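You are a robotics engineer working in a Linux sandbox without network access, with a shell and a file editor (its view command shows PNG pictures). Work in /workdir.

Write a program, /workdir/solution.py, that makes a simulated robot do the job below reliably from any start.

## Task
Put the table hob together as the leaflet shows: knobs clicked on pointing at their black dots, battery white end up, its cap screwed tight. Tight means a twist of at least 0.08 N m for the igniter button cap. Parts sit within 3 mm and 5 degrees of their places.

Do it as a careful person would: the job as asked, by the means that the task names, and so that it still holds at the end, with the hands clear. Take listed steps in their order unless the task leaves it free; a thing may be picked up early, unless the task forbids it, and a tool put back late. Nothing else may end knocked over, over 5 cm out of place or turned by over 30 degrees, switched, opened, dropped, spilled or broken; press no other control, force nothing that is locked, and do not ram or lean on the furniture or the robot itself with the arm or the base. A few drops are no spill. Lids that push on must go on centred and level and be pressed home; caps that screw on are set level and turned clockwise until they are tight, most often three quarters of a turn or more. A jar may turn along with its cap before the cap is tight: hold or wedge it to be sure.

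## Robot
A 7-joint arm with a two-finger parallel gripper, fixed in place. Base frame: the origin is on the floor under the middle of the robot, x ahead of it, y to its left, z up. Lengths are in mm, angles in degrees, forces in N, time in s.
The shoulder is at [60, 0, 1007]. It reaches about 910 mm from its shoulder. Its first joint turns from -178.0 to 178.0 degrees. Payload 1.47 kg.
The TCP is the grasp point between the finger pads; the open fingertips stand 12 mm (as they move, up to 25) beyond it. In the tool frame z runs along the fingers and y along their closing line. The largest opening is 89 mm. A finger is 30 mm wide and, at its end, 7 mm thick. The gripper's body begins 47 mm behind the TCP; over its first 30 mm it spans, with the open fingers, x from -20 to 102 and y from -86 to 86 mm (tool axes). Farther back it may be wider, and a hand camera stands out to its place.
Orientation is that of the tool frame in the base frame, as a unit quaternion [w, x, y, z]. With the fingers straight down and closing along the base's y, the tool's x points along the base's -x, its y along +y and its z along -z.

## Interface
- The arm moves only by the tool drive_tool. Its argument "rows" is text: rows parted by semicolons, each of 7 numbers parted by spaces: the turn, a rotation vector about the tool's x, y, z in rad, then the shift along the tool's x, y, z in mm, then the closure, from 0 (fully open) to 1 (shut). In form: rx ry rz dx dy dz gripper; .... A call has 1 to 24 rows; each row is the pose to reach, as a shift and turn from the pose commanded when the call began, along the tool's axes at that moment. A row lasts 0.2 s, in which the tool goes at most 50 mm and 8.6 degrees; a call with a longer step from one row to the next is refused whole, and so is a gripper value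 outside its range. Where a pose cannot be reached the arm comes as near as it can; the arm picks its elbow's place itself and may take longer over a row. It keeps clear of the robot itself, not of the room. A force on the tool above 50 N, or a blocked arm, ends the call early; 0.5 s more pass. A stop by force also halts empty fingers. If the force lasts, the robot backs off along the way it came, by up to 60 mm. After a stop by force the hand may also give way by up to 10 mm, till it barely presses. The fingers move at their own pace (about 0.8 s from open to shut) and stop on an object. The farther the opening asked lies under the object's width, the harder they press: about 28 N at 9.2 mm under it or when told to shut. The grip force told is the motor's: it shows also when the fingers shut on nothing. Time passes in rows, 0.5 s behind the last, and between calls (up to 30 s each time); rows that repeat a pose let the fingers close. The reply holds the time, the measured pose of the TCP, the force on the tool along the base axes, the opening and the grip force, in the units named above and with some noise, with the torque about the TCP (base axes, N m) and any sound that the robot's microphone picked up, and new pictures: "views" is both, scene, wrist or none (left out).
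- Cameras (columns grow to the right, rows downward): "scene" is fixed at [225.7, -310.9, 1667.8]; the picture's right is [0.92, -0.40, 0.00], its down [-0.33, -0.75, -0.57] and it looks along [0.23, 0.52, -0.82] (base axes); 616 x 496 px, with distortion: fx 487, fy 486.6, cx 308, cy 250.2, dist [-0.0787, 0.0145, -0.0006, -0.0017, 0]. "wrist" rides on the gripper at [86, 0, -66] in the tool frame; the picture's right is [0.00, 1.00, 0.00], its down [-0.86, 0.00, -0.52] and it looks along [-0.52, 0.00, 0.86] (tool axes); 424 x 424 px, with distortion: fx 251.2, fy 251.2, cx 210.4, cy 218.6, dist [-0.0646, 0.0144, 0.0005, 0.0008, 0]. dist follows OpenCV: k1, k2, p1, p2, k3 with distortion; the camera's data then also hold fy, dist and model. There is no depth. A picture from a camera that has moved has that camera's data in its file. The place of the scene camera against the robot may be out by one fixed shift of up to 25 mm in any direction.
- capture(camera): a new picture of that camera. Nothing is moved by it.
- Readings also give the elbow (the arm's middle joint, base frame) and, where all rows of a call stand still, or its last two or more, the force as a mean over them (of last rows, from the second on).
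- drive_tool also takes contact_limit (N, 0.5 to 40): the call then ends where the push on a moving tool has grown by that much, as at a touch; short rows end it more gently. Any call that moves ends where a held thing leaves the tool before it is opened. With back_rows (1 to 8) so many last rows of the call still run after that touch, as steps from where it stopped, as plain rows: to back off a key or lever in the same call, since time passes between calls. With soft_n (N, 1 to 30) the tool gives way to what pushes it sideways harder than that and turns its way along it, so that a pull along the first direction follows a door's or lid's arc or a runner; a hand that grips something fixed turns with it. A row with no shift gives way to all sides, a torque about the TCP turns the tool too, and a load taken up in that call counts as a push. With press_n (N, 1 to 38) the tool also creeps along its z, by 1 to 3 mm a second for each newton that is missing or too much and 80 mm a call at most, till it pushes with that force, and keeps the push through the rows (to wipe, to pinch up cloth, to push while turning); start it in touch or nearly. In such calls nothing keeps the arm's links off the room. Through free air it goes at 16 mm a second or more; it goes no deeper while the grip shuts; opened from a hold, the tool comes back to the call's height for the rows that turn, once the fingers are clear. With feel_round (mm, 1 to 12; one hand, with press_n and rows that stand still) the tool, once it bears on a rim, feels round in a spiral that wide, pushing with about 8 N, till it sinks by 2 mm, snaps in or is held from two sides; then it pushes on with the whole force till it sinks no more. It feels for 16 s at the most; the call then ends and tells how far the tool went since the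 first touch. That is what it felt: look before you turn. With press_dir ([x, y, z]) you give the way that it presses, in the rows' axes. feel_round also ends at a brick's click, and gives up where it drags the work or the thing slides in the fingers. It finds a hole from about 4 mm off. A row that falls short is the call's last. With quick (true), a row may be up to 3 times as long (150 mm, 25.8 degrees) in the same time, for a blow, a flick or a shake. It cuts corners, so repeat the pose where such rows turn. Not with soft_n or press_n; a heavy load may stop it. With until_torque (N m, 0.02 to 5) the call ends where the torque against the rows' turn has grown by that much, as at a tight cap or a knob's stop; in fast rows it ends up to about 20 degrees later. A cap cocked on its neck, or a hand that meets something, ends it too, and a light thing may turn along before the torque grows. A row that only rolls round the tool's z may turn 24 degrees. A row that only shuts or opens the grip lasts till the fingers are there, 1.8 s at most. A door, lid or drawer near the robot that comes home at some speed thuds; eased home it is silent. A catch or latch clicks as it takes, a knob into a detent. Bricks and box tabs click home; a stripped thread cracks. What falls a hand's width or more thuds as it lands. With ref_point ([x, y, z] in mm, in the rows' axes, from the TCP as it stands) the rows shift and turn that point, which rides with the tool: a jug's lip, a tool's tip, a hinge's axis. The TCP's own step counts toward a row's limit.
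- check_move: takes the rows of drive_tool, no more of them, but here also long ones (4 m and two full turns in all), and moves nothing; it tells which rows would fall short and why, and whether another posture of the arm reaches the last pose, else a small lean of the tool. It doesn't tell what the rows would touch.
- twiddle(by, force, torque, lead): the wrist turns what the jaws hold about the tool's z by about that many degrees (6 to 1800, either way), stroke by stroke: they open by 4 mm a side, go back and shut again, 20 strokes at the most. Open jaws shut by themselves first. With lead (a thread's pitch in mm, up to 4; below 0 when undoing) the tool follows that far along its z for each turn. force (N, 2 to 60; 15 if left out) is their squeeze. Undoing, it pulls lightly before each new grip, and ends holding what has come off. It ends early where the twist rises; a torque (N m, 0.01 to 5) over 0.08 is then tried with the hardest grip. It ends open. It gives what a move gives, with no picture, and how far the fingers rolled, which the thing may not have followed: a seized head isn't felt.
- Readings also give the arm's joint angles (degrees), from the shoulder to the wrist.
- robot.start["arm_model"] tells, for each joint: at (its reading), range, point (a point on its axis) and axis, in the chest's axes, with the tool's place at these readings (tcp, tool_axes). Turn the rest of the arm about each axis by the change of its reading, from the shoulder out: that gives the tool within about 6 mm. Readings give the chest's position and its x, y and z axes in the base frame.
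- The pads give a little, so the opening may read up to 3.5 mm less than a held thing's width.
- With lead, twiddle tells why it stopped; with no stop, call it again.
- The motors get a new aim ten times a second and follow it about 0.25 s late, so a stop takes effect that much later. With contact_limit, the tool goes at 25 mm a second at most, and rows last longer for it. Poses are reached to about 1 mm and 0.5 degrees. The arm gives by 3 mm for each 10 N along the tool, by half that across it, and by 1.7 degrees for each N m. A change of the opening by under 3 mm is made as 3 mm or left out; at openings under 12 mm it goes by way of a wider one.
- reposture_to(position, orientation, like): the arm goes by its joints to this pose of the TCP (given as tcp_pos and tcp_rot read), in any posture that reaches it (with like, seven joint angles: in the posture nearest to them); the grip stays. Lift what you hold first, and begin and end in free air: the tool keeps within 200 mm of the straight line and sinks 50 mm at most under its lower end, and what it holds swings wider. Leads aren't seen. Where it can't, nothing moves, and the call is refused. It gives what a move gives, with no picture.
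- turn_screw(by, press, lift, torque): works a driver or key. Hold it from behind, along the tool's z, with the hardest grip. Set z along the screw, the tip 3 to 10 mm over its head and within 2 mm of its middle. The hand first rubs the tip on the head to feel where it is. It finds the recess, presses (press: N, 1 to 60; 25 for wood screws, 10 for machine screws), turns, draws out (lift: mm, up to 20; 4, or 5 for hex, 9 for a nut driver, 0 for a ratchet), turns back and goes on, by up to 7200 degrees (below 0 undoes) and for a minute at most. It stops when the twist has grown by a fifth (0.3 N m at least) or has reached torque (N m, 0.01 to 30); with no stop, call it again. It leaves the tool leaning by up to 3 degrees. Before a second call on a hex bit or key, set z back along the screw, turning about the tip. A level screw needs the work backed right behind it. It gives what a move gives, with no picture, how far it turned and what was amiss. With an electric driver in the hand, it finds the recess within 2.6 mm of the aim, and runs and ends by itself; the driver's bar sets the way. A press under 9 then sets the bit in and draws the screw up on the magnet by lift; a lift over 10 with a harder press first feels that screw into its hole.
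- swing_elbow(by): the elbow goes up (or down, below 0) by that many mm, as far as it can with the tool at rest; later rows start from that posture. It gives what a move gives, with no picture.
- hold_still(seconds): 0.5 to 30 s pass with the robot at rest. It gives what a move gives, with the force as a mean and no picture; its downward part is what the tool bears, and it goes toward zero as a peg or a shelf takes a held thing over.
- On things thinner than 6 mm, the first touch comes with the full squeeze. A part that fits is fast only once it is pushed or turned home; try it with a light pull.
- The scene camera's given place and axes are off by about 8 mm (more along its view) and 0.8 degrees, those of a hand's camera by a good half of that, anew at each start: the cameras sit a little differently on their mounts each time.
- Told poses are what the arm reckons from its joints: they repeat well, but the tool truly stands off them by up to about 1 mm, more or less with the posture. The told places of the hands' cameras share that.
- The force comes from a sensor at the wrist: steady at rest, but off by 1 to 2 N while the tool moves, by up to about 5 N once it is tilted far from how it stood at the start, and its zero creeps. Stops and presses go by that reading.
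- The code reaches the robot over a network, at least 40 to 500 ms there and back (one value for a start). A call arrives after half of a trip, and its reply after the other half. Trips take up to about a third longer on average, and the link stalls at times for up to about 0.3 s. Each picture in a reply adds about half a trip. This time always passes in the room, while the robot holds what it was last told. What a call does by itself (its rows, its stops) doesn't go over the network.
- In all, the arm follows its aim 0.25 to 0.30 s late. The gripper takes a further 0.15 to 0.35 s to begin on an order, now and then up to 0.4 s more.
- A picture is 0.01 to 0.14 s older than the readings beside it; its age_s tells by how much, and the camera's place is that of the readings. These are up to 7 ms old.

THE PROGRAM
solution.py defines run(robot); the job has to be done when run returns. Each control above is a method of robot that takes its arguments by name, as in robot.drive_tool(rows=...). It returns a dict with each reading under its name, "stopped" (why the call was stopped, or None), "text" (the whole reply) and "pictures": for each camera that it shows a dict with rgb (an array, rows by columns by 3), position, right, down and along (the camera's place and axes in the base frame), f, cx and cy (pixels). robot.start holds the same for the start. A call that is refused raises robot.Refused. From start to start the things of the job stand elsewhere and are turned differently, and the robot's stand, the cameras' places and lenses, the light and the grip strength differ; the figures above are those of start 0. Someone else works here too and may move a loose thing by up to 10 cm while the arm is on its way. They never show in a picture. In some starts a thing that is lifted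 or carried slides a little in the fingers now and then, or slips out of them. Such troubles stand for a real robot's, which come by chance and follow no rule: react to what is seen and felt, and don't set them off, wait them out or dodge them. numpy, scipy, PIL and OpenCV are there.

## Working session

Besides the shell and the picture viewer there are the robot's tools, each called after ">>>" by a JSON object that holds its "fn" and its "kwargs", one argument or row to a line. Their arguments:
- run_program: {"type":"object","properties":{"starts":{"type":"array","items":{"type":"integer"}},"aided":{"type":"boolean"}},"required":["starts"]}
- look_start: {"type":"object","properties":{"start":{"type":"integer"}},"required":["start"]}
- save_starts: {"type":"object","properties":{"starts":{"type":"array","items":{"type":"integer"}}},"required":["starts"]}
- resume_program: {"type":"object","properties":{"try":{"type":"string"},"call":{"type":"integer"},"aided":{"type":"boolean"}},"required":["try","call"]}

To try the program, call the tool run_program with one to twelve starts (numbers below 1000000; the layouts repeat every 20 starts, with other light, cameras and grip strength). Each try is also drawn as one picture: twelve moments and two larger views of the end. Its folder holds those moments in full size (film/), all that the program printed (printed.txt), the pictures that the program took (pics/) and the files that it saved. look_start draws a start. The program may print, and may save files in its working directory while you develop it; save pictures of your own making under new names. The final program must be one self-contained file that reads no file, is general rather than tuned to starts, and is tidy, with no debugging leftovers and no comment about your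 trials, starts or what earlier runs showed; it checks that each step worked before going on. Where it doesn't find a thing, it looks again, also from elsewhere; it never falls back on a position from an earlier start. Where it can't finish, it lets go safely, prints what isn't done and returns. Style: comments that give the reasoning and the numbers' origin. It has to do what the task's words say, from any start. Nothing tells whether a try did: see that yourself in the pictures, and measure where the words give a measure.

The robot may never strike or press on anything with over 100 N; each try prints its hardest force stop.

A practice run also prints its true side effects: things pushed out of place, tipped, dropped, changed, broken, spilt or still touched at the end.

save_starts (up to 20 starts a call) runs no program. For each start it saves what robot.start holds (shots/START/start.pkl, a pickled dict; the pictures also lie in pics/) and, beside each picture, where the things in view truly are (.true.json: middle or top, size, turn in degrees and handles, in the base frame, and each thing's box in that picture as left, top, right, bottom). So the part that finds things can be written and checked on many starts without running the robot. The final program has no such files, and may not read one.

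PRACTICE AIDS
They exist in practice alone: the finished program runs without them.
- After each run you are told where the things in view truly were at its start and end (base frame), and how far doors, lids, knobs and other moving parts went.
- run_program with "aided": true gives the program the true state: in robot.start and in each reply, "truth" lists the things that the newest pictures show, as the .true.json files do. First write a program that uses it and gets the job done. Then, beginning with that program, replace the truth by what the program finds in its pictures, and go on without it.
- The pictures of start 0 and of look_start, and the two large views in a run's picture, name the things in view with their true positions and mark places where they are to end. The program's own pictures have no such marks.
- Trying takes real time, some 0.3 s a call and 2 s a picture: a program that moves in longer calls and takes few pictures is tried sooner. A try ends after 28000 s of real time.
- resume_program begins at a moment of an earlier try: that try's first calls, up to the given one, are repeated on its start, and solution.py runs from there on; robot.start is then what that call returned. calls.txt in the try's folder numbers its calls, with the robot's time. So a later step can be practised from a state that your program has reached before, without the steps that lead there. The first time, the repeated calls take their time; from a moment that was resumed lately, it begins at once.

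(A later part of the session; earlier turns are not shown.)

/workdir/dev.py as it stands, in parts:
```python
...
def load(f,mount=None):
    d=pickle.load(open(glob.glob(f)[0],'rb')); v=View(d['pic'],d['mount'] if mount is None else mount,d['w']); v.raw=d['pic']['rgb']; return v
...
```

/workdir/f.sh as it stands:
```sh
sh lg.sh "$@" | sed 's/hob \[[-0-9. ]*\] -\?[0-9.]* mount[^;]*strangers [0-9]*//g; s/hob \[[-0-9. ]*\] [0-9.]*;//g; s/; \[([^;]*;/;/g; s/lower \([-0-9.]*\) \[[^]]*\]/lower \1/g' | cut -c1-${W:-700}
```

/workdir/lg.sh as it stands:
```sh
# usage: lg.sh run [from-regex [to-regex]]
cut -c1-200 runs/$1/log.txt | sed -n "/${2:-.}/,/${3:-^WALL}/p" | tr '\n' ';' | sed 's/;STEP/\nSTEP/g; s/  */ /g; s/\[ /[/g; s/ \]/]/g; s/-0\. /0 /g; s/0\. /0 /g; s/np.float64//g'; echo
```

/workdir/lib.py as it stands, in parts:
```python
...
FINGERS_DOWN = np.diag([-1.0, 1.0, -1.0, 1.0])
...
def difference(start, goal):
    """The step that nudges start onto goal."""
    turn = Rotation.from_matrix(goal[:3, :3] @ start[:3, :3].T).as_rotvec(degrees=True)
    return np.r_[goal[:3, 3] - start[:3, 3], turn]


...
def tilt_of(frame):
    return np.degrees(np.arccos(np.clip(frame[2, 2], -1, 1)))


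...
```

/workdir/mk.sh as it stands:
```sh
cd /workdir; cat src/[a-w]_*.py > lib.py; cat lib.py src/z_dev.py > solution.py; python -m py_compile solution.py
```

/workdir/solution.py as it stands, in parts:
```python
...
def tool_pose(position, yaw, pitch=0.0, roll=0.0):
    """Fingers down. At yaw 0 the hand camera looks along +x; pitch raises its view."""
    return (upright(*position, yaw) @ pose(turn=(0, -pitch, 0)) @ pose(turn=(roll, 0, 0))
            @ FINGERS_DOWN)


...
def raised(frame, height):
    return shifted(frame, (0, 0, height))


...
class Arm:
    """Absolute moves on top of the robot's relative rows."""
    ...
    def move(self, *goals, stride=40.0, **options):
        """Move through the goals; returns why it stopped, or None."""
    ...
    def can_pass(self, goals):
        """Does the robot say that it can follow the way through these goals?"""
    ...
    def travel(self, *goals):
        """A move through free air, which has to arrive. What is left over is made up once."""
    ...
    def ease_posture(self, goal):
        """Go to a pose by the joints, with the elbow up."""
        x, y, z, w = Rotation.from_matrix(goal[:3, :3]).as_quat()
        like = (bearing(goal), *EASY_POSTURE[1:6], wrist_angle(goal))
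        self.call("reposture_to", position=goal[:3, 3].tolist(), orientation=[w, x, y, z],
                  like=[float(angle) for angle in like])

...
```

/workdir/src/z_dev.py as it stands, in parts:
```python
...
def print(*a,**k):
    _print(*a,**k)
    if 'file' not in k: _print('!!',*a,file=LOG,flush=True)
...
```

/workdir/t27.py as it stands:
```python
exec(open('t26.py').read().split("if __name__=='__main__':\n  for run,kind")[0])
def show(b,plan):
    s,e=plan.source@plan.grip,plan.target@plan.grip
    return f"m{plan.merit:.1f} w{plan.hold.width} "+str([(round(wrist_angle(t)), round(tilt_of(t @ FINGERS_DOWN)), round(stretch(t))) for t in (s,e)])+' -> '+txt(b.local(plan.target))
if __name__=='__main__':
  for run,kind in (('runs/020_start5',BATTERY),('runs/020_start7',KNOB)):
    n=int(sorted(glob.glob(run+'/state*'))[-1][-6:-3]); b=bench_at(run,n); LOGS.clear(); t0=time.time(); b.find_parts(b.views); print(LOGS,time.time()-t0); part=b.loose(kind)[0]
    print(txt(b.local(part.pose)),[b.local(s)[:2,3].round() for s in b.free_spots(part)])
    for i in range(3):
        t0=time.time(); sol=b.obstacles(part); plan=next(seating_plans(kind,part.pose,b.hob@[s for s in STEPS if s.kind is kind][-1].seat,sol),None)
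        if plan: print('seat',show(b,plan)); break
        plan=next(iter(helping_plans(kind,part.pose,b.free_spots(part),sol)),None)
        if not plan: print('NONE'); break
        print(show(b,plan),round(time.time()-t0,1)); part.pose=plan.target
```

>>> {"fn": "run_program", "kwargs": {
  "starts": [4000,4001,4011,5002,5003,5004]
}}

```text
start 4000: the program ran to its end; ended at 634 s after 317 calls; force stops 0; side effects: none; picture: runs/023_start4000/film.png
truly, at the start (base frame, mm): drip dish middle [426.0, 530.0, 747.0], turned 80.0 degrees; large burner head middle [419.0, 379.0, 753.0], turned -121.0 degrees; large burner cap middle [434.0, 239.0, 747.0], turned -177.0 degrees; pan support middle [621.0, 513.0, 767.0], turned 121.0 degrees; drip dish middle [455.0, -71.0, 747.0], turned -173.0 degrees; small burner head middle [439.0, 56.0, 753.0], turned 10.0 degrees; small burner cap middle [434.0, 137.0, 747.0], turned -144.0 degrees; pan support middle [657.0, -91.0, 767.0], turned -172.0 degrees; battery middle [375.0, 241.0, 765.0], turned -175.0 degrees; hob knob middle [327.0, 312.0, 752.0], turned 118.0 degrees; hob knob middle [336.0, -88.0, 752.0], turned 171.0 degrees; igniter button cap middle [367.0, 79.0, 756.0], turned -72.0 degrees; tap knob middle [385.0, -210.0, 755.0], turned 180.0 degrees; table hob middle [605.0, 200.0, 784.0], turned -90.0 degrees; red index cap middle [470.0, -230.0, 748.0], turned 180.0 degrees; tap knob middle [570.0, -225.0, 755.0], turned 180.0 degrees
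truly, at the end (base frame, mm): drip dish middle [631.0, 289.0, 809.0], turned 50.0 degrees; large burner head middle [631.0, 290.0, 820.0], turned -92.0 degrees; large burner cap middle [631.0, 290.0, 833.0], turned 49.0 degrees; pan support middle [631.0, 290.0, 829.0], turned 90.0 degrees; drip dish middle [631.0, 109.0, 809.0], turned -159.0 degrees; small burner head middle [631.0, 110.0, 820.0], turned -90.0 degrees; small burner cap middle [632.0, 109.0, 833.0], turned -115.0 degrees; pan support middle [631.0, 110.0, 829.0], turned -90.0 degrees; hob knob middle [525.0, 238.0, 816.0], turned -90.0 degrees; hob knob middle [525.0, 162.0, 816.0], turned -90.0 degrees; igniter button cap middle [525.0, 62.0, 821.0], turned -71.0 degrees; table hob middle [605.0, 200.0, 784.0], turned -90.0 degrees; leaflet middle [862.0, 214.0, 873.0], turned -88.0 degrees
small burner cap: stopped in row 2: the arm was blocked (forearm on something outside); the commanded pose is now the measured one
The hob is together.

start 4001: the program ran to its end; ended at 652 s after 353 calls; force stops 0; side effects: none; picture: runs/023_start4001/film.png
truly, at the start (base frame, mm): drip dish middle [396.0, 330.0, 747.0], turned -176.0 degrees; large burner head middle [370.0, 186.0, 753.0], turned -117.0 degrees; large burner cap middle [390.0, 77.0, 747.0], turned 176.0 degrees; pan support middle [572.0, 336.0, 767.0], turned -99.0 degrees; drip dish middle [418.0, -243.0, 747.0], turned -177.0 degrees; small burner head middle [375.0, -87.0, 753.0], turned -58.0 degrees; small burner cap middle [363.0, 1.0, 747.0], turned 172.0 degrees; pan support middle [574.0, -215.0, 767.0], turned -91.0 degrees; battery middle [329.0, 54.0, 765.0], turned 179.0 degrees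; hob knob middle [295.0, 100.0, 752.0], turned 170.0 degrees; hob knob middle [298.0, -227.0, 752.0], turned 22.0 degrees; igniter button cap middle [290.0, -121.0, 756.0], turned -92.0 degrees; table hob middle [555.0, 50.0, 784.0], turned -90.0 degrees
truly, at the end (base frame, mm): drip dish middle [580.0, 139.0, 809.0], turned 140.0 degrees; large burner head middle [581.0, 140.0, 820.0], turned -90.0 degrees; large burner cap middle [581.0, 140.0, 833.0], turned -154.0 degrees; pan support middle [580.0, 139.0, 829.0], turned -90.0 degrees; drip dish middle [581.0, -41.0, 809.0], turned -131.0 degrees; small burner head middle [580.0, -40.0, 820.0], turned -90.0 degrees; small burner cap middle [580.0, -40.0, 833.0], turned -173.0 degrees; pan support middle [581.0, -41.0, 829.0], turned -90.0 degrees; hob knob middle [475.0, 88.0, 816.0], turned -90.0 degrees; hob knob middle [475.0, 12.0, 816.0], turned -90.0 degrees; igniter button cap middle [475.0, -88.0, 821.0], turned -77.0 degrees; table hob middle [555.0, 50.0, 784.0], turned -90.0 degrees; leaflet middle [789.0, 76.0, 873.0], turned -91.0 degrees
small burner cap: the arm fell short on its way
The hob is together.

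start 4011: the program ran to its end; ended at 608 s after 346 calls; force stops 0; side effects: none; picture: runs/023_start4011/film.png
truly, at the start (base frame, mm): drip dish middle [356.0, 414.0, 747.0], turned 97.0 degrees; large burner head middle [355.0, 212.0, 753.0], turned -2.0 degrees; large burner cap middle [371.0, 123.0, 747.0], turned -177.0 degrees; pan support middle [601.0, 417.0, 767.0], turned -123.0 degrees; drip dish middle [402.0, -170.0, 747.0], turned 180.0 degrees; small burner head middle [377.0, -46.0, 753.0], turned -69.0 degrees; small burner cap middle [337.0, 37.0, 747.0], turned -168.0 degrees; pan support middle [579.0, -202.0, 767.0], turned -104.0 degrees; battery middle [313.0, 132.0, 765.0], turned 118.0 degrees; hob knob middle [302.0, 297.0, 752.0], turned -60.0 degrees; hob knob middle [293.0, -184.0, 752.0], turned 93.0 degrees; igniter button cap middle [299.0, -82.0, 756.0], turned -32.0 degrees
truly, at the end (base frame, mm): drip dish middle [580.0, 189.0, 809.0], turned 67.0 degrees; large burner head middle [580.0, 190.0, 820.0], turned -90.0 degrees; large burner cap middle [581.0, 190.0, 833.0], turned 168.0 degrees; pan support middle [580.0, 190.0, 829.0], turned -90.0 degrees; drip dish middle [581.0, 10.0, 809.0], turned -149.0 degrees; small burner head middle [580.0, 10.0, 820.0], turned -90.0 degrees; small burner cap middle [581.0, 10.0, 833.0], turned 177.0 degrees; pan support middle [580.0, 9.0, 829.0], turned 0.0 degrees; hob knob middle [475.0, 138.0, 816.0], turned -90.0 degrees; hob knob middle [475.0, 62.0, 816.0], turned -90.0 degrees; igniter button cap middle [475.0, -38.0, 821.0], turned -17.0 degrees; table hob middle [555.0, 100.0, 784.0], turned -90.0 degrees
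small burner cap: stopped in row 8: the arm was blocked (hand on something outside); the commanded pose is now the measured one
The hob is together.

start 5002: the program ran to its end; ended at 284 s after 153 calls; force stops 0; side effects: none; picture: runs/023_start5002/film.png
truly, at the start (base frame, mm): drip dish middle [449.0, 422.0, 747.0], turned 93.0 degrees; large burner head middle [470.0, 293.0, 753.0], turned -109.0 degrees; large burner cap middle [457.0, 118.0, 747.0], turned 176.0 degrees; pan support middle [631.0, 374.0, 767.0], turned -90.0 degrees; drip dish middle [558.0, -162.0, 747.0], turned 179.0 degrees; small burner head middle [390.0, -225.0, 753.0], turned 90.0 degrees; small burner cap middle [431.0, 43.0, 747.0], turned -174.0 degrees; pan support middle [800.0, -259.0, 767.0], turned -63.0 degrees; battery middle [439.0, 220.0, 765.0], turned -101.0 degrees; hob knob middle [381.0, 222.0, 752.0], turned -3.0 degrees; hob knob middle [505.0, -20.0, 752.0], turned -88.0 degrees; igniter button cap middle [457.0, -120.0, 756.0], turned 14.0 degrees; table hob middle [655.0, 100.0, 784.0], turned -90.0 degrees
truly, at the end (base frame, mm): drip dish middle [681.0, 189.0, 809.0], turned 61.0 degrees; large burner head middle [681.0, 190.0, 820.0], turned -91.0 degrees; large burner cap middle [457.0, 118.0, 747.0], turned 176.0 degrees; pan support middle [631.0, 374.0, 767.0], turned -90.0 degrees; drip dish middle [681.0, 9.0, 809.0], turned -151.0 degrees; small burner head middle [390.0, -226.0, 753.0], turned 90.0 degrees; small burner cap middle [431.0, 43.0, 747.0], turned -174.0 degrees; pan support middle [800.0, -259.0, 767.0], turned -63.0 degrees; battery middle [439.0, 220.0, 765.0], turned -101.0 degrees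; hob knob middle [381.0, 222.0, 752.0], turned -3.0 degrees; hob knob middle [505.0, -20.0, 752.0], turned -88.0 degrees; igniter button cap middle [457.0, -120.0, 756.0], turned 14.0 degrees; table hob middle [655.0, 100.0, 784.0], turned -90.0 degrees; leaflet middle [905.0, 87.0, 873.0], turned -83.0 degrees
small burner head: stopped in row 2: the arm was blocked; the commanded pose is now the measured one
small burner head: the arm fell short of its goal
small burner head: the arm fell short of its goal
small burner head: the arm fell short of its goal
small burner head: the arm fell short of its goal
small burner head: the arm fell short of its goal
small burner head: the arm fell short of its goal
small burner head: the arm fell short of its goal
small burner head: the arm fell short of its goal
small burner head: the arm fell short of its goal
Not done: small burner head, large burner cap, small burner cap, left pan support, right pan support, left knob, right knob, battery, igniter button cap

start 5003: the program ran to its end; ended at 342 s after 203 calls; force stops 0; side effects: none; picture: runs/023_start5003/film.png
truly, at the start (base frame, mm): drip dish middle [462.0, 422.0, 747.0], turned -178.0 degrees; large burner head middle [292.0, 212.0, 753.0], turned 92.0 degrees; large burner cap middle [386.0, 265.0, 747.0], turned 16.0 degrees; pan support middle [617.0, 413.0, 767.0], turned -91.0 degrees; drip dish middle [395.0, -134.0, 747.0], turned -172.0 degrees; small burner head middle [389.0, 95.0, 753.0], turned 83.0 degrees; small burner cap middle [388.0, 7.0, 747.0], turned -177.0 degrees; pan support middle [610.0, -118.0, 767.0], turned 88.0 degrees; battery middle [268.0, 146.0, 765.0], turned 36.0 degrees; hob knob middle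 [331.0, 353.0, 752.0], turned -83.0 degrees; hob knob middle [323.0, -19.0, 752.0], turned 56.0 degrees; igniter button cap middle [323.0, 71.0, 756.0], turned 170.0 degrees; table hob middle [555.0, 150.0, 784.0], turned -90.0 degrees; leaflet middle [829.0, 211.0, 873.0], turned -90.0 degrees
truly, at the end (base frame, mm): drip dish middle [581.0, 240.0, 809.0], turned 94.0 degrees; large burner head middle [580.0, 240.0, 820.0], turned -91.0 degrees; large burner cap middle [386.0, 265.0, 747.0], turned 16.0 degrees; pan support middle [617.0, 413.0, 767.0], turned -91.0 degrees; drip dish middle [581.0, 60.0, 809.0], turned -123.0 degrees; small burner head middle [342.0, -176.0, 753.0], turned -69.0 degrees; small burner cap middle [388.0, 7.0, 747.0], turned -177.0 degrees; pan support middle [610.0, -118.0, 767.0], turned 88.0 degrees; battery middle [259.0, 117.0, 747.0], turned -16.0 degrees; hob knob middle [331.0, 353.0, 752.0], turned -83.0 degrees; hob knob middle [323.0, -19.0, 752.0], turned 56.0 degrees; igniter button cap middle [323.0, 71.0, 756.0], turned 170.0 degrees; table hob middle [555.0, 150.0, 784.0], turned -90.0 degrees
left drip dish: it slipped out
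small burner head: stopped in row 2: the arm was blocked (forearm on something outside); the commanded pose is now the measured one
While putting it back: the arm fell short on its way
small burner head: the arm fell short of its goal
small burner head: the arm fell short of its goal
small burner head: the arm fell short of its goal
small burner head: the arm fell short of its goal
small burner head: the arm fell short of its goal
small burner head: the arm fell short of its goal
small burner head: the arm fell short of its goal
small burner head: the arm fell short of its goal
small burner head: the arm fell short of its goal
Not done: small burner head, large burner cap, small burner cap, left pan support, right pan support, left knob, right knob, battery, igniter button cap

start 5004: the program ran to its end; ended at 794 s after 352 calls; force stops 0; side effects: none; picture: runs/023_start5004/film.png
truly, at the start (base frame, mm): drip dish middle [402.0, 304.0, 747.0], turned 178.0 degrees; large burner head middle [374.0, 143.0, 753.0], turned -124.0 degrees; large burner cap middle [355.0, 35.0, 747.0], turned 119.0 degrees; pan support middle [587.0, 287.0, 767.0], turned -100.0 degrees; drip dish middle [426.0, -275.0, 747.0], turned -176.0 degrees; small burner head middle [384.0, -139.0, 753.0], turned -72.0 degrees; small burner cap middle [349.0, -44.0, 747.0], turned 170.0 degrees; pan support middle [600.0, -275.0, 767.0], turned 170.0 degrees; battery middle [289.0, 6.0, 765.0], turned 90.0 degrees; hob knob middle [294.0, 297.0, 752.0], turned 5.0 degrees; hob knob middle [288.0, -221.0, 752.0], turned -108.0 degrees; igniter button cap middle [305.0, -127.0, 756.0], turned -57.0 degrees; table hob middle [555.0, 0.0, 784.0], turned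 -90.0 degrees
truly, at the end (base frame, mm): drip dish middle [581.0, 90.0, 809.0], turned 148.0 degrees; large burner head middle [581.0, 90.0, 820.0], turned -91.0 degrees; large burner cap middle [344.0, 230.0, 746.0], turned 1.0 degrees; pan support middle [587.0, 287.0, 767.0], turned -100.0 degrees; drip dish middle [580.0, -91.0, 809.0], turned -144.0 degrees; small burner head middle [581.0, -90.0, 820.0], turned -90.0 degrees; small burner cap middle [349.0, -44.0, 747.0], turned 170.0 degrees; pan support middle [600.0, -275.0, 767.0], turned 170.0 degrees; battery middle [289.0, 6.0, 765.0], turned 90.0 degrees; hob knob middle [294.0, 297.0, 752.0], turned 5.0 degrees; hob knob middle [288.0, -221.0, 752.0], turned -108.0 degrees; igniter button cap middle [305.0, -127.0, 756.0], turned -57.0 degrees; table hob middle [555.0, 0.0, 784.0], turned -90.0 degrees; leaflet middle [817.0, -10.0, 873.0], turned -88.0 degrees
large burner cap: the hand cannot take it as it lies
large burner cap: the hand cannot take it as it lies
large burner cap: the hand cannot take it as it lies
large burner cap: the hand cannot take it as it lies
large burner cap: the hand cannot take it as it lies
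large burner cap: the hand cannot take it as it lies
large burner cap: the hand cannot take it as it lies
large burner cap: the hand cannot take it as it lies
large burner cap: the hand cannot take it as it lies
Not done: large burner cap, small burner cap, left pan support, right pan support, left knob, right knob, battery, igniter button cap
```

```bash
cd /workdir && python sm.py 023 | cut -c1-900; for r in 4000 4001 4011; do echo == $r; W=900 sh f.sh 023_start$r "STEP small burner cap" "STEP left pan"; done
```

```text
023_start4000 OK ['658 cpu 47'] strokes 1077 1 ['[0.19, 0.17, 0.14]']
  large burner head 0 106.0: DROP flip large burner head False
  small burner cap 0 211.8: DROP flip small burner cap True; gripped 43.5 -90 32; !! small burner cap: stopped in row 2: the arm was blocked (forearm on
  review 0 0: confirm [0.6 2.7] 0.82 3
023_start4001 OK ['736 cpu 26'] strokes 1092 14 ['[0.19, 0.23, 0.13]']
  large burner head 0 111.7: DROP flip large burner head False
  small burner cap 0 214.3: DROP flip small burner cap True; [28] look [0.5 -1.1 0.] 0.62 60 89; gripped 43.7 -90 32; !! small burner cap: the arm fell short on its way
023_start4011 OK ['700 cpu 25'] strokes 1100 14 ['[0.22, 0.2, 0.14]']
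  right drip dish 0 72.1: confirm [0.6 0.] 0.57 0
  large burner head 0 101.8: DROP flip large burner head False
  small burner cap 0 201.5: DROP flip small burner cap True; gripped 43.2 -90 32; !! small burner cap: stopped in row 8: the arm was blocked (hand on so
023_start5002 FAIL ['239 cpu 11'] strokes 0 0 []
  small burner head 0 138.6: DROP flip small burner head True; gripped 58.0 -90 32; !! small burner head: stopped in row 2: the arm was blocked; the comma
  small burner head 1 171.1: short [36. 41. 11. -0. 0. 18.] [164.3, -76.3, -68.0, 68.6, 93.5, -89.9; !! small burner head: the arm fell short of its goal
  small burner head 2 202.8: short [3. 2. 2. 0. 0. 1.] [172.1, -78.4, -62.9, 65.9, 87.6, -94.5, -17; short [-8. -104. -27. -0. -0. -0.] [134.2, -91.1, -54.6, 122.5, 107.9,; !! small burner head: the arm fell short of its goal
  small burner head 3 217.0: short [35. 40. 13. 0. 0. 18.] [164.7, -76.1, -68.8, 68.1, 93.6, -89.8,; !! small burner head: the arm fell short of its goal
  small burner head 4 226.1: short [35. 40. 13. 0. 0. 18.] [165.6, -77.8, -66.1, 67.9, 90.7, -91.7,; !! small burner head: the arm fell short of its goal
  small burner head 5 234.5: short [2. 3. 2. 0. -0. 1.] [172.2, -78.5, -62.7, 65.2, 87.7, -94.7, -1; short [3. 3. 0. -0. 0. 1.] [172.0, -78.4, -62.6, 65.9, 87.7, -94.5, -1; !! small burner head: the arm fell short of its goal
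  small burner head 6 243.7: short [34. 41. 13. -0. -0. 18.] [165.1, -77.3, -67.0, 67.9, 92.0, -90.; !! small burner head: the arm fell short of its goal
  small burner head 7 252.4: short [35. 40. 13. 0. 0. 18.] [164.1, -74.6, -70.9, 68.0, 95.9, -88.2,; !! small burner head: the arm fell short of its goal
  small burner head 8 260.7: short [3. 3. 1. -0. 0. 1.] [171.9, -78.8, -62.3, 66.2, 87.4, -94.6, -1; short [3. 3. 1. -0. 0. 1.] [171.8, -78.8, -62.3, 66.5, 87.4, -94.5, -1; !! small burner head: the arm fell short of its goal
  small burner head 9 270.1: short [35. 40. 13. 0. 0. 18.] [165.2, -77.4, -66.8, 68.2, 91.4, -91.1,; !! small burner head: the arm fell short of its goal
023_start5003 FAIL ['314 cpu 19'] strokes 0 0 []
  left drip dish 0 31.8: SLIP at [429.9, 338.2, 879.6] 59.4; !! left drip dish: it slipped out
  right drip dish 0 134.6: [25] held [0.2 0.8 -3.9 -0.8 1.1 -0.] 0.77
  large burner head 0 166.2: held [-0.4 -0. -5. 0. 0.4 -0.6] 0.66
  small burner head 0 199.2: DROP flip small burner head True; gripped 58.0 -90 25; !! small burner head: stopped in row 2: the arm was blocked (forearm o
  small burner head 1 227.6: !! While putting it back: the arm fell short on its way; short [6. 7. 3. 0. 0. 3.] [-7.5, 80.1, 118.2, 76.1, 91.4, -94.7, -175.; short [7. 7. 3. -0. -0. 3.] [-7.7, 80.1, 118.2, 76.4, 91.6, -94.5, -17; !! small burner head: the arm fell short of its goal
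  small burner head 2 243.5: short [96. 4. -30. -0. 0. 0.] [-58.6, 99.8, 123.8, 138.0, 107.5, -94.6; !! small burner head: the arm fell short of its goal
  small burner head 3 258.1: short [6. 7. 3. 0. -0. 3.] [-7.3, 80.2, 118.3, 75.9, 91.3, -94.9, -175; short [6. 7. 3. 0. -0. 3.] [-7.4, 80.2, 118.3, 76.1, 91.3, -94.9, -175; !! small burner head: the arm fell short of its goal
  small burner head 4 268.1: short [6. 6. 2. -0. -0. 3.] [-7.4, 80.1, 118.4, 76.0, 91.5, -94.7, -17; short [6. 6. 3. 0. 0. 3.] [-7.5, 80.1, 118.2, 76.4, 91.4, -94.7, -175.; !! small burner head: the arm fell short of its goal
  small burner head 5 277.8: short [97. 5. -29. -0. -0. 0.] [-58.8, 100.1, 123.9, 138.2, 107.7, -94; !! small burner head: the arm fell short of its goal
  small burner head 6 292.5: short [7. 6. 3. -0. -0. 3.] [-7.5, 80.1, 118.2, 76.0, 91.8, -94.6, -17; short [7. 6. 3. 0. 0. 3.] [-7.6, 80.0, 118.1, 76.4, 91.6, -94.5, -175.; !! small burner head: the arm fell short of its goal
  small burner head 7 302.3: short [7. 6. 3. -0. -0. 3.] [-7.5, 80.1, 118.2, 76.3, 91.6, -94.6, -17; short [7. 6. 2. 0. 0. 3.] [-7.6, 80.0, 118.2, 76.5, 91.5, -94.6, -175.; !! small burner head: the arm fell short of its goal
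  small burner head 8 312.2: short [96. 4. -30. 0. 0. 0.] [-58.5, 99.8, 123.9, 138.0, 107.5, -94.7,; !! small burner head: the arm fell short of its goal
  small burner head 9 326.8: short [7. 6. 2. -0. -0. 3.] [-7.6, 80.2, 118.4, 76.4, 91.5, -94.6, -17; short [6. 7. 3. -0. 0. 3.] [-7.8, 80.2, 118.2, 76.7, 91.4, -94.4, -175; !! small burner head: the arm fell short of its goal
023_start5004 FAIL ['726 cpu 145'] strokes 0 0 []
  small burner head 0 182.0: DROP flip small burner head False
  large burner cap 0 218.7: DROP flip large burner cap True; gripped 57.9 90 54
  large burner cap 1 276.6: !! large burner cap: the hand cannot take it as it lies
  large burner cap 2 322.3: !! large burner cap: the hand cannot take it as it lies
  large burner cap 3 378.9: !! large burner cap: the hand cannot take it as it lies
  large burner cap 4 432.8: !! large burner cap: the hand cannot take it as it lies
  large burner cap 5 486.8: !! large burner cap: the hand cannot take it as it lies
  large burner cap 6 545.3: !! large burner cap: the hand cannot take it as it lies
  large burner cap 7 603.5: !! large burner cap: the hand cannot take it as it lies
  large burner cap 8 658.5: !! large burner cap: the hand cannot take it as it lies
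  large burner cap 9 716.4: !! large burner cap: the hand cannot take it as it lies
== 4000
STEP small burner cap 0 211.8;plan 2.3 [(-129, 32, 258), (23, 74, 281)] 0 106;DROP flip small burner cap True;[26] look [0.2 -0.5 0.] 0.79 60 89;gripped 43.5 -90 32;carry 103;!! small burner cap: stopped in row 2: the arm was blocked (forearm on something outside); the commanded pose is now the measured one
STEP small burner cap 1 247.8;carry 103;lower -0.0 True;fallen knob 1.32 0.97 [288. -269. 0.] 0;fallen knob 1.09 0.74 [-111. -278. 0.] 0;PARTS 35  missing [];plan 12.0 [(35, 0, 327), (-4, 0, 515)] 0 0;[36] look [0.1 -0.3 0.] 1.0 60 89;gripped 43.5 0 0;carry 119;[37] held [-0.4 -0.1 -0.1 0.1 0 0.] 0.92;lower 0.4 True;[38] confirm [0.4 0.] 0.97 0
STEP left pan support 0 358.2;
== 4001
STEP small burner cap 0 214.3;check would fall short: row 9, 10, 11, 12 (row 9: the arm would meet the robot's body; short by 31.0 mm and 37.0 degrees; another posture of the arm reaches;plan 0.4 [(-104, 32, 224), (53, 74, 259)] 0 106;DROP flip small burner cap True;[28] look [0.5 -1.1 0.] 0.62 60 89;gripped 43.7 -90 32;carry 92;!! small burner cap: the arm fell short on its way
STEP small burner cap 1 243.5;carry 89;lower 0.2 True;PARTS 37  missing [];plan 12.0 [(15, 0, 228), (-4, 0, 455)] 0 0;[38] look [-0.4 0.8 0.] 0.98 60 89;gripped 43.7 0 0;carry 119;[39] held [0.4 0.2 0.2 0.1 0.1 0.] 0.88;lower 0.6 True;[40] confirm [0.9 0.] 0.98 0
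STEP left pan support 0 326.8;
== 4011
STEP small burner cap 0 201.5;check would fall short: row 10 (row 10: joint 5 at its end (1 is at the shoulder); short by 112.0 mm and 0.0 degrees; another posture of the arm reaches the;check would fall short: row 12 (row 12: joint 5 at its end (1 is at the shoulder); short by 102.0 mm and 0.0 degrees; another posture of the arm reaches the;check would fall short: row 13 (row 13: joint 5 at its end (1 is at the shoulder); short by 102.0 mm and 0.0 degrees; another posture of the arm reaches the;check would fall short: row 10 (row 10: joint 5 at its end (1 is at the shoulder); short by 112.0 mm and 0.0 degrees; another posture of the arm reaches the;plan 0.2 [(-66, 32, 285), (60, 74, 417)] 0 106;DROP flip small burner cap True;[26] look [0 -0.4 0.] 0.74 60 89;gripped 43.2 -90 32;carry 105;!! small burner cap: stopped in row 8: the arm was blocked (hand on something outside); the commande
STEP small burner cap 1 230.3;carry 105;lower 0.1 True;PARTS 35  missing [];plan 12.0 [(-7, 0, 204), (1, 0, 455)] 0 0;[36] look [-0.3 -0.7 0.] 1.0 60 89;gripped 43.6 0 0;carry 120;[37] held [0.2 0.2 0.2 0 0.2 0.] 0.91;lower 0.4 True;[38] confirm [0.2 0.] 0.92 0
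STEP left pan support 0 308.8;
```

View /workdir/runs/023_start5003/film.png

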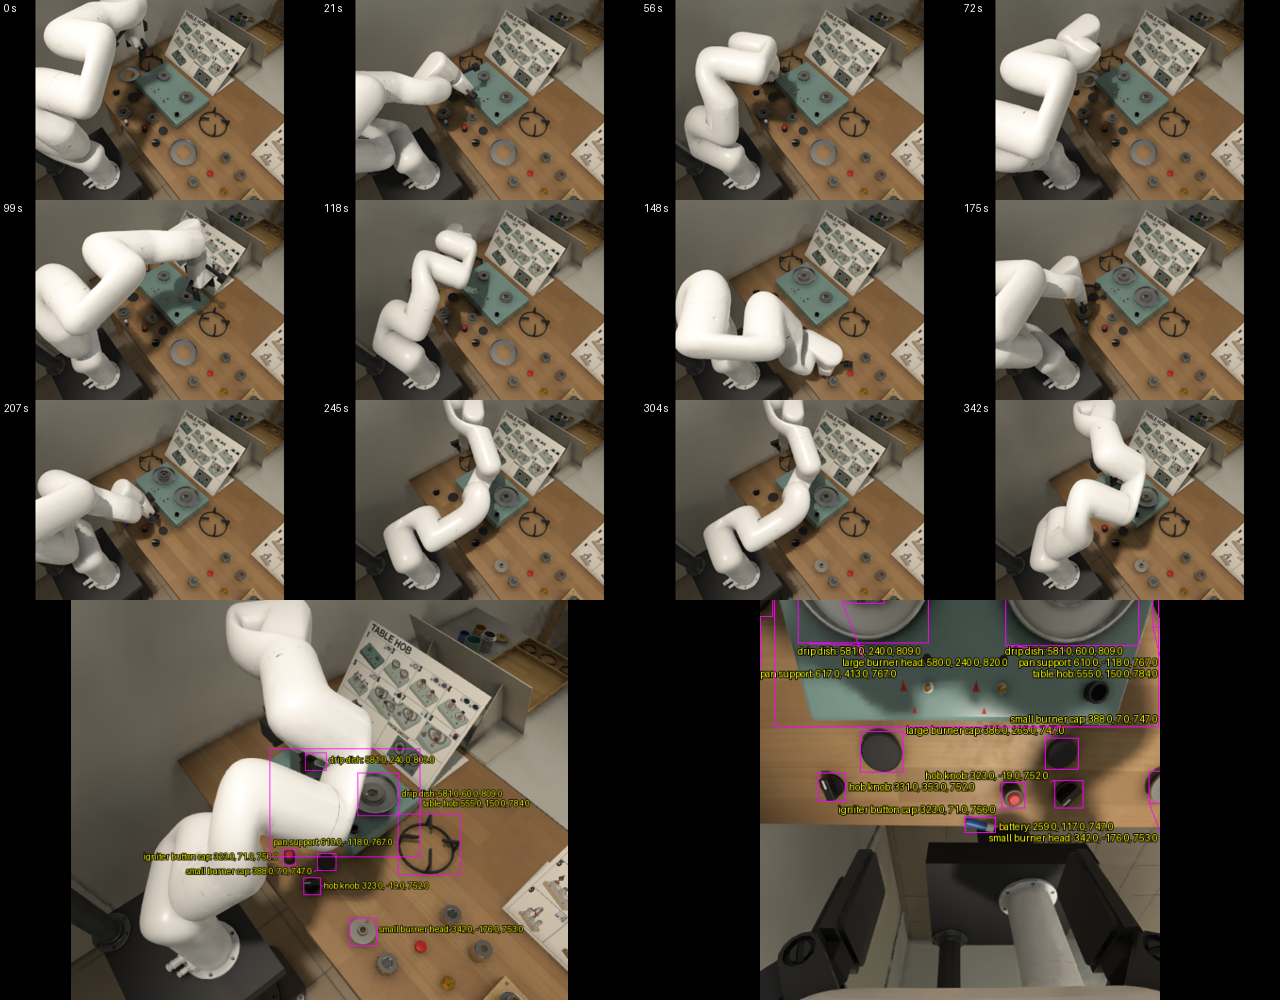

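```bash
cd /workdir && ls runs/023_start5003 | grep -v pkl | head -20; sed -n 20,24p runs/023_start5003/calls.txt | cut -c1-400; python -c "
import pickle
s=pickle.load(open('shots/0/start.pkl','rb'))
import json
print(s['arm_model']); print([k for k in s])"
```

```text
calls.txt
film
film.png
log.txt
pics
printed.txt
solution.py
state010.pk
state020.pk
20 29.7 s capture
21 31.8 s drive_tool
22 31.9 s capture
23 42.3 s drive_tool
24 43.9 s reposture_to
{'at': [87.15, -13.91, 0.09, 115.16, 0.28, 78.65, -92.81], 'range': [[-175.0, 175.0], [-116.0, 118.0], [-175.0, 175.0], [-3.0, 181.0], [-175.0, 175.0], [-95.0, 178.0], [-175.0, 175.0]], 'point': [[60.0, 0.0, 0.0], [60.0, 0.0, 0.0], [56.5, -70.3, 284.4], [58.9, -19.4, 297.0], [75.9, 331.2, 306.2], [75.9, 331.2, 306.2], [79.2, 407.3, 209.3]], 'axis': [[0.0, 0.0, 1.0], [-0.9988, 0.0498, 0.0], [-0.012, -0.2401, 0.9707], [-0.9988, 0.0483, -0.0004], [0.0474, 0.9796, -0.1952], [-0.9988, 0.0492, 0.0044], [-0.0043, 0.0019, -1.0]], 'slides': [False, False, False, False, False, False, False], 'tcp': [78.6, 407.6, 59.5], 'tool_axes': [[-1.0, 0.0002, 0.0043], [0.0002, 1.0, 0.0019], [-0.0043, 0.0019, -1.0]]}
['stopped', 'text', 'time_s', 'tcp_pos', 'tcp_rot', 'ft_force', 'wrist_torque', 'gripper_width', 'finger_force', 'joint angles', 'elbow', 'chest position', 'chest axes', 'pictures', 'arm_model']
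```

```bash
cd /workdir && cp solution.py v/sol_023.py && cat src/[a-w]_*.py > solution.py && cat >> solution.py <<'EOF'
import pickle
def note(*a): pass
def run(robot):
    arm=Arm(robot); rec=[]; rng=np.random.default_rng(int(abs(robot.start['tcp_pos'][0]*10+robot.start['tcp_pos'][1]*10)))
    drive=arm.drive
    def d(poses,**o):
        q0=arm.reading['joint angles']; p0=arm.pose; r=drive(poses,**o); rec.append((q0,p0,np.array(poses),arm.reading['joint angles'],arm.pose,r)); return r
    arm.drive=d
    mid=tool_pose((400,0,1080),180)
    arm.travel(tool_pose((300,150,1080),200),mid)
    for k in range(14):
        arm.ease_posture(mid)
        pos=(rng.uniform(330,480),rng.uniform(-150,100),1080); yaw=rng.uniform(60,300); pitch=rng.choice([-1,1])*rng.uniform(30,58)
        try:
            for g in (tool_pose(pos,yaw),tool_pose(pos,yaw,pitch),raised(tool_pose(pos,yaw,pitch),-130),tool_pose(pos,yaw,pitch),tool_pose(pos,yaw),mid):
                if not arm.can_pass([g]): break
                arm.move(g)
        except Exception as e: print(k,repr(e)[:100])
    pickle.dump((robot.start['arm_model'],rec),open('rec.pkl','wb'))
EOF
```

```text
(no output)
```

>>> {"fn": "run_program", "kwargs": {
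  "starts": [0,1]
}}

```text
start 0: the program ran to its end; ended at 211 s after 177 calls; force stops 0; side effects: none; picture: runs/024_start0/film.png
truly, at the start (base frame, mm): drip dish middle [425.0, 530.0, 747.0], turned 80.0 degrees; large burner head middle [419.0, 379.0, 753.0], turned -121.0 degrees; large burner cap middle [433.0, 239.0, 747.0], turned -177.0 degrees; pan support middle [620.0, 514.0, 767.0], turned 121.0 degrees; drip dish middle [455.0, -71.0, 747.0], turned -173.0 degrees; small burner head middle [439.0, 57.0, 753.0], turned 10.0 degrees; small burner cap middle [434.0, 137.0, 747.0], turned -143.0 degrees; pan support middle [657.0, -91.0, 767.0], turned -172.0 degrees; battery middle [375.0, 241.0, 765.0], turned -175.0 degrees; hob knob middle [327.0, 312.0, 752.0], turned 118.0 degrees; hob knob middle [336.0, -87.0, 752.0], turned 171.0 degrees; igniter button cap middle [367.0, 79.0, 756.0], turned -72.0 degrees
truly, at the end (base frame, mm): drip dish middle [425.0, 530.0, 747.0], turned 80.0 degrees; large burner head middle [419.0, 379.0, 753.0], turned -121.0 degrees; large burner cap middle [433.0, 239.0, 747.0], turned -177.0 degrees; drip dish middle [455.0, -71.0, 747.0], turned -173.0 degrees; small burner head middle [439.0, 57.0, 753.0], turned 10.0 degrees; small burner cap middle [434.0, 137.0, 747.0], turned -143.0 degrees; pan support middle [657.0, -91.0, 767.0], turned -172.0 degrees; battery middle [375.0, 241.0, 765.0], turned -175.0 degrees; hob knob middle [327.0, 312.0, 752.0], turned 118.0 degrees; hob knob middle [336.0, -87.0, 752.0], turned 171.0 degrees; igniter button cap middle [367.0, 79.0, 756.0], turned -72.0 degrees; tap knob middle [385.0, -210.0, 755.0], turned 180.0 degrees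; red index cap middle [470.0, -230.0, 748.0], turned -180.0 degrees; table hob middle [605.0, 200.0, 784.0], turned -90.0 degrees; tap knob middle [570.0, -225.0, 755.0], turned 180.0 degrees

start 1: the program ran to its end; ended at 212 s after 184 calls; force stops 0; side effects: none; picture: runs/024_start1/film.png
truly, at the start (base frame, mm): drip dish middle [396.0, 330.0, 747.0], turned -176.0 degrees; large burner head middle [370.0, 186.0, 753.0], turned -117.0 degrees; large burner cap middle [390.0, 77.0, 747.0], turned 176.0 degrees; pan support middle [572.0, 336.0, 767.0], turned -99.0 degrees; drip dish middle [418.0, -243.0, 747.0], turned -177.0 degrees; small burner head middle [375.0, -87.0, 753.0], turned -58.0 degrees; small burner cap middle [363.0, 1.0, 747.0], turned 172.0 degrees; pan support middle [574.0, -215.0, 767.0], turned -91.0 degrees; battery middle [329.0, 54.0, 765.0], turned 179.0 degrees; hob knob middle [295.0, 100.0, 752.0], turned 170.0 degrees; hob knob middle [298.0, -227.0, 752.0], turned 22.0 degrees; igniter button cap middle [290.0, -121.0, 756.0], turned -92.0 degrees; table hob middle [555.0, 50.0, 784.0], turned -90.0 degrees; tap knob middle [335.0, -360.0, 755.0], turned 180.0 degrees
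truly, at the end (base frame, mm): drip dish middle [396.0, 330.0, 747.0], turned -176.0 degrees; large burner head middle [370.0, 186.0, 753.0], turned -117.0 degrees; large burner cap middle [390.0, 77.0, 747.0], turned 176.0 degrees; pan support middle [572.0, 336.0, 767.0], turned -99.0 degrees; drip dish middle [418.0, -243.0, 747.0], turned -177.0 degrees; small burner head middle [375.0, -87.0, 753.0], turned -58.0 degrees; small burner cap middle [363.0, 1.0, 747.0], turned 172.0 degrees; pan support middle [574.0, -215.0, 767.0], turned -91.0 degrees; battery middle [329.0, 54.0, 765.0], turned 179.0 degrees; hob knob middle [295.0, 100.0, 752.0], turned 170.0 degrees; hob knob middle [298.0, -227.0, 752.0], turned 22.0 degrees; igniter button cap middle [290.0, -121.0, 756.0], turned -92.0 degrees; table hob middle [555.0, 50.0, 784.0], turned -90.0 degrees
```

```bash
cd /workdir && sh mk.sh && cat > t33.py <<'EOF'
import pickle,numpy as np
from lib import *
np.set_printoptions(suppress=True,linewidth=200)
class Chain:
    def __init__(s,m):
        s.at=np.array(m['at']); s.pt=np.array(m['point'])+(0,0,1007); s.ax=np.array(m['axis']); s.ax/=np.linalg.norm(s.ax,axis=1)[:,None]
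        s.tool=np.eye(4); s.tool[:3,:3]=Rotation.from_matrix(np.array(m['tool_axes']).T).as_matrix(); s.tool[:3,3]=np.array(m['tcp'])+(0,0,1007); s.rng=np.array(m['range'])
    def fk(s,q):
        T=np.eye(4); P=[];A=[]
        R=Rotation.from_rotvec(s.ax*(q-s.at)[:,None],degrees=True).as_matrix()
        for k in range(7):
            P.append(T[:3,:3]@s.pt[k]+T[:3,3]); A.append(T[:3,:3]@s.ax[k])
            M=np.eye(4); M[:3,:3]=R[k]; M[:3,3]=s.pt[k]-R[k]@s.pt[k]; T=T@M
        return T@s.tool,np.array(P),np.array(A)
    def step(s,q,goal,W=np.ones(7),null=0,rest=None,n=3):
        q=np.array(q,float)
        for i in range(n):
            T,P,A=s.fk(q); e=difference(T,goal); e=np.r_[e[:3]/1000,np.radians(e[3:])]
            J=np.vstack([np.cross(A,T[:3,3]-P).T/1000,A.T]); JW=J*W
            Ji=JW.T@np.linalg.inv(JW@J.T+1e-5*np.eye(6)); d=np.degrees(Ji@e)
            if null and i==0: d+=(np.eye(7)-Ji@J)@(rest-q)*null
            q+=d
        return q
if __name__=='__main__':
  for run in ('024_start0',):
    m,rec=pickle.load(open(f'runs/{run}/rec.pkl','rb')); c=Chain(m)
    for q0,p0,poses,q1,p1,r in rec[:48]:
        q=np.array(q0)
        for p in poses: q=c.step(q,p)
        print(len(poses),np.round(q1).astype(int),np.round(q-q1).astype(int),np.round(difference(c.fk(np.array(q1))[0],p1),1)[:3],round(tilt_of(p1@FINGERS_DOWN)),r or '')
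EOF
python t33.py
```

```text
24 [ 38 -38  -4 132  -3  87  15] [ 1  0 -1  0 -1  0  1] [ 0.   0.2 -0.2] 0 
8 [ 28 -29 -21 124 -10  84  10] [0 0 0 0 0 0 0] [ 0.   0.2 -0.1] 0 
3 [  3 -33  -6 128  -3  85 -19] [0 0 0 0 0 0 0] [-0.1  0.2 -0. ] 0 
10 [  5  10   0  93 -13 130 -16] [0 0 0 0 0 0 0] [0.2 0.2 0. ] 55 
6 [  5  15   0 108 -11 110 -12] [0 0 0 0 0 0 0] [ 0.2 -0.3  0.2] 55 
6 [  5  10   0  93 -13 130 -16] [0 0 0 0 0 0 0] [-0.1  0.1  0.1] 55 
10 [  2 -33  -6 128  -3  85 -19] [0 0 0 0 0 0 0] [ 0.1  0.5 -0.2] 0 
3 [  0 -27   0 124   0  83   0] [0 0 0 0 0 0 0] [-0.1 -0.1  0.3] 0 
16 [ 19 -12  -7 112  -2  81 -92] [0 0 0 0 0 0 0] [ 0.  -0.1 -0.2] 0 
8 [ 23  -7  10 114 -40  90 -65] [0 0 0 0 0 0 0] [-0.1 -0.4  0.3] 45 
6 [ 22   0  10 127 -44  75 -52] [0 0 0 0 0 0 0] [ 0.1 -0.4  0.2] 45 
6 [ 22  -8  11 114 -41  90 -65] [0 0 0 0 0 0 0] [-0.1  0.3  0.1] 45 
8 [ 17 -12  -6 112  -1  81 -93] [0 0 0 0 0 0 0] [-0.1  0.3  0.2] 0 
16 [ -1 -27   1 124   0  83   0] [0 0 0 0 0 0 0] [-0.3  0.2 -0. ] 0 
15 [ 13 -25 -21 121  -9  83 -98] [0 0 0 0 0 0 0] [-0.1 -0.3 -0.2] 0 
8 [  16  -11  -47  112   27   99 -124] [ 0  0 -1  0  0  0  0] [ 0.  -0.5 -0.3] 42 
6 [  15   -3  -49  126   30   84 -138] [ 1  0 -1  0  0  0  0] [0.  0.2 0.2] 42 
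6 [  18  -11  -49  112   26   99 -123] [-2  1  2  0  1  0  0] [ 0.1 -0.5  0.2] 42 
8 [ 14 -25 -22 121  -9  83 -98] [0 0 0 0 0 0 0] [-0.   0.   0.1] 0 
15 [  0 -27   0 124   0  83   0] [0 0 0 0 0 0 0] [0.1 0.1 0.5] 0 
15 [-15 -19  18 116   6  82  98] [0 0 0 0 0 0 0] [ 0.1 -0.3 -0. ] 0 
7 [-14  -9  36 109 -25  95 120] [0 0 0 0 0 0 0] [-0.1 -0.3 -0. ] 35 
6 [-13  -3  36 125 -28  78 131] [-1  0  1  0  0  0  0] [-0.1 -0.6  0.3] 35 
6 [-12  -9  35 110 -25  95 120] [-1  0  1  0  0  0  0] [ 0.   0.  -0.3] 35 
7 [-14 -19  17 117   6  82  98] [0 0 0 0 0 0 0] [ 0.2 -0.1  0.1] 0 
15 [  1 -27  -1 124   0  83   0] [0 0 0 0 0 0 0] [0.2 0.1 0.5] 0 
8 [  4 -24 -20 120  -8  83 -56] [0 0 0 0 0 0 0] [-0.1 -0.4  0.4] 0 
8 [  7  -4  -8 106 -27 105 -45] [0 0 0 0 0 0 0] [ 0.1 -0.1  0.4] 38 
6 [  6   0  -9 122 -26  86 -38] [0 0 0 0 0 0 0] [ 0.  -0.4  0.1] 38 
6 [  6  -4  -8 106 -27 105 -45] [0 0 0 0 0 0 0] [-0.1 -0.   0.7] 38 
8 [  3 -24 -18 120  -8  82 -56] [0 0 0 0 0 0 0] [-0.3  0.3 -0.2] 0 
8 [  0 -27   0 124   0  83   0] [0 0 0 0 0 0 0] [ 0.1  0.1 -0.2] 0 
6 [  2 -13 -10 112  -2  81 -36] [0 0 0 0 0 0 0] [0.3 0.4 0.1] 0 
7 [  4 -35 -21 140  17  48 -52] [ 0  0  0  0  0  0 -1] [0.3 0.4 0.1] 36 
6 [ 13 -28 -30 154  27  26 -67] [0 0 0 0 0 0 0] [-0.3 -0.4 -0.1] 36 
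6 [  5 -35 -21 140  17  48 -53] [0 0 0 0 0 0 0] [-0.1  0.2 -0.1] 36 
7 [  2 -13 -10 111  -2  81 -36] [0 0 0 0 0 0 0] [ 0.1  0.1 -0.2] 0 
6 [  0 -27   0 124   0  83   0] [0 0 0 0 0 0 0] [-0.3  0.5 -0.3] 0 
6 [ 10 -38   0 131   0  87 -20] [0 0 0 0 0 0 0] [0.  0.  0.5] 0 
9 [ 11 -78 -11 166  10  51 -28] [0 0 0 0 0 0 0] [ 0.1 -0.2  0.2] 46 
17 [-21 -26  20 122   9  83 107] [0 0 0 0 0 0 0] [ 0.1  0.4 -0.2] 0 
7 [-23 -13  39 111 -17  98 125] [0 0 0 0 0 0 0] [-0.2  0.2  0. ] 32 
6 [-22  -8  41 128 -20  79 135] [-1  0  1  0  0  0  0] [-0.1  0.4  0.1] 32 
6 [-22 -13  38 111 -18  98 125] [-1  0  1  0  0  0  0] [-0.1 -0.4 -0.3] 32 
7 [-20 -26  19 122   8  83 107] [0 0 0 0 0 0 0] [ 0.3 -0.3 -0. ] 0 
17 [  0 -27   0 124   0  83   0] [0 0 0 0 0 0 0] [ 0.1 -0.1  0.3] 0 
17 [  20  -32  -26  124  -13   85 -112] [0 0 0 0 0 0 0] [-0.1  0.1 -0.1] 0 
8 [  25   -4  -57  105   23  111 -140] [ 1 -1 -1  1  0 -1  1] [-0.1  0.  -0.1] 43 
```

```bash
cd /workdir && cp -r src src_023 && python - <<'EOF'
import pickle,glob
print({tuple(pickle.load(open(f,'rb'))['chest position'])+tuple(map(tuple,pickle.load(open(f,'rb'))['chest axes'])) for f in glob.glob('shots/*/start.pkl')})
EOF
cat t25.py; cat t32.py
```

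```text
{(-0.2, -0.1, 1007.0, (1.0, -0.0004, 0.0), (0.0004, 1.0, 0.0), (0.0, 0.0, 1.0)), (0.1, -0.2, 1007.0, (1.0, 0.0, 0.0), (0.0, 1.0, 0.0), (0.0, 0.0, 1.0)), (0.0, 0.1, 1007.0, (1.0, -0.0004, 0.0), (0.0004, 1.0, 0.0), (0.0, 0.0, 1.0)), (-0.1, -0.0, 1007.2, (1.0, -0.0004, 0.0), (0.0004, 1.0, 0.0), (0.0, 0.0, 1.0)), (-0.1, 0.0, 1006.9, (1.0, -0.0004, 0.0), (0.0004, 1.0, 0.0), (0.0, 0.0, 1.0)), (-0.1, 0.1, 1006.9, (1.0, -0.0004, 0.0), (0.0004, 1.0, 0.0), (0.0, 0.0, 1.0)), (-0.1, -0.0, 1007.0, (1.0, -0.0004, 0.0), (0.0004, 1.0, 0.0), (0.0, 0.0, 1.0)), (0.1, 0.0, 1006.9, (1.0, -0.0004, 0.0), (0.0004, 1.0, 0.0), (0.0, 0.0, 1.0)), (0.1, 0.1, 1007.0, (1.0, -0.0004, 0.0), (0.0004, 1.0, 0.0), (0.0, 0.0, 1.0)), (-0.1, -0.1, 1007.1, (1.0, 0.0, 0.0), (0.0, 1.0, 0.0), (0.0, 0.0, 1.0)), (-0.0, 0.0, 1006.9, (1.0, -0.0004, 0.0), (0.0004, 1.0, 0.0), (0.0, 0.0, 1.0)), (-0.0, -0.0, 1007.1, (1.0, -0.0004, 0.0), (0.0004, 1.0, 0.0), (0.0, 0.0, 1.0)), (-0.2, 0.0, 1007.2, (1.0, -0.0004, 0.0), (0.0004, 1.0, 0.0), (0.0, 0.0, 1.0)), (0.0, -0.1, 1007.1, (1.0, -0.0004, 0.0), (0.0004, 1.0, 0.0), (0.0, 0.0, 1.0)), (-0.0, 0.0, 1007.0, (1.0, -0.0004, 0.0), (0.0004, 1.0, 0.0), (0.0, 0.0, 1.0)), (-0.0, 0.1, 1006.9, (1.0, -0.0004, 0.0), (0.0004, 1.0, 0.0), (0.0, 0.0, 1.0)), (0.3, -0.0, 1007.0, (1.0, -0.0004, 0.0), (0.0004, 1.0, 0.0), (0.0, 0.0, 1.0)), (-0.1, 0.1, 1007.0, (1.0, -0.0004, 0.0), (0.0004, 1.0, 0.0), (0.0, 0.0, 1.0))}
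exec(open('dev.py').read())
def note(*a): pass
def bench_pk(n):
    b=Bench(None); b.hob,b.sides,b.strangers,b.scenery,parts=pickle.load(open(f'v/bench{n}.pk','rb')); b.parts=[Part(KN[k],p) for k,p in parts]; return b
if __name__=='__main__':
  for n in sys.argv[1:]:
    b=bench_pk(n); t0=time.time(); o=[]
    for step in STEPS:
        seat=b.hob@step.seat; parts=sorted(b.loose(step.kind),key=lambda p:apart(p.pose,seat)); got=None
        for i,part in enumerate(parts):
            plan=next(seating_plans(step.kind,part.pose,seat,b.obstacles(part)),None)
            if plan: got=part; break
        if not got: o.append(step.words+' NONE '+str(b.local(parts[0].pose)[:2,3].round())); got=parts[0]; got.pose=seat
        else:
            tool=plan.source@plan.grip; above,op=b.stand_off(tool,60,plan.hold.opening); lean=tilt_of(tool@FINGERS_DOWN)
            if plan.merit<3 or i or lean>10 or op<88 or above[2,3]-tool[2,3]>61: o.append(f"{step.words}{'*'*i} m{plan.merit:.1f} lean{lean:.0f} op{op:.0f} h{above[2,3]-tool[2,3]:.0f}")
            got.pose=plan.target
        got.seated=True
    print(n,round(time.time()-t0),o)
exec(open('t27.py').read().split("if __name__=='__main__':\n  for run,kind in (('runs/020_start5',BATTERY),('runs/020_start7',KNOB)):\n    n=int(sorted(glob.glob(run+'/state*'))[-1][-6:-3]); b=bench_at(run,n); LOGS")[0])
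run='runs/022_start31'; b=bench_at(run,36); part=b.loose(LARGE_HEAD)[0]; P=part.pose
for kind,rest in [(LARGE_HEAD,(179.9,0)),(SMALL_HEAD,(179.9,0)),(LARGE_CAP,(179.9,0)),(SMALL_CAP,(179.9,0))]+[(KNOB,f) for f in KNOB.falls]:
    b.parts.remove(part); part=Part(kind,upright(*P[:2,3],b.hob[2,3],40)@kind.at_rest(*rest)); b.parts.append(part); t0=time.time()
    plan=next(iter(helping_plans(kind,part.pose,b.free_spots(part),b.obstacles(part))),None)
    print(kind.name,rest,plan and show(b,plan), plan and (carry(b.local(plan.target),kind.skin)[:,2].min().round()),round(time.time()-t0,1))
```

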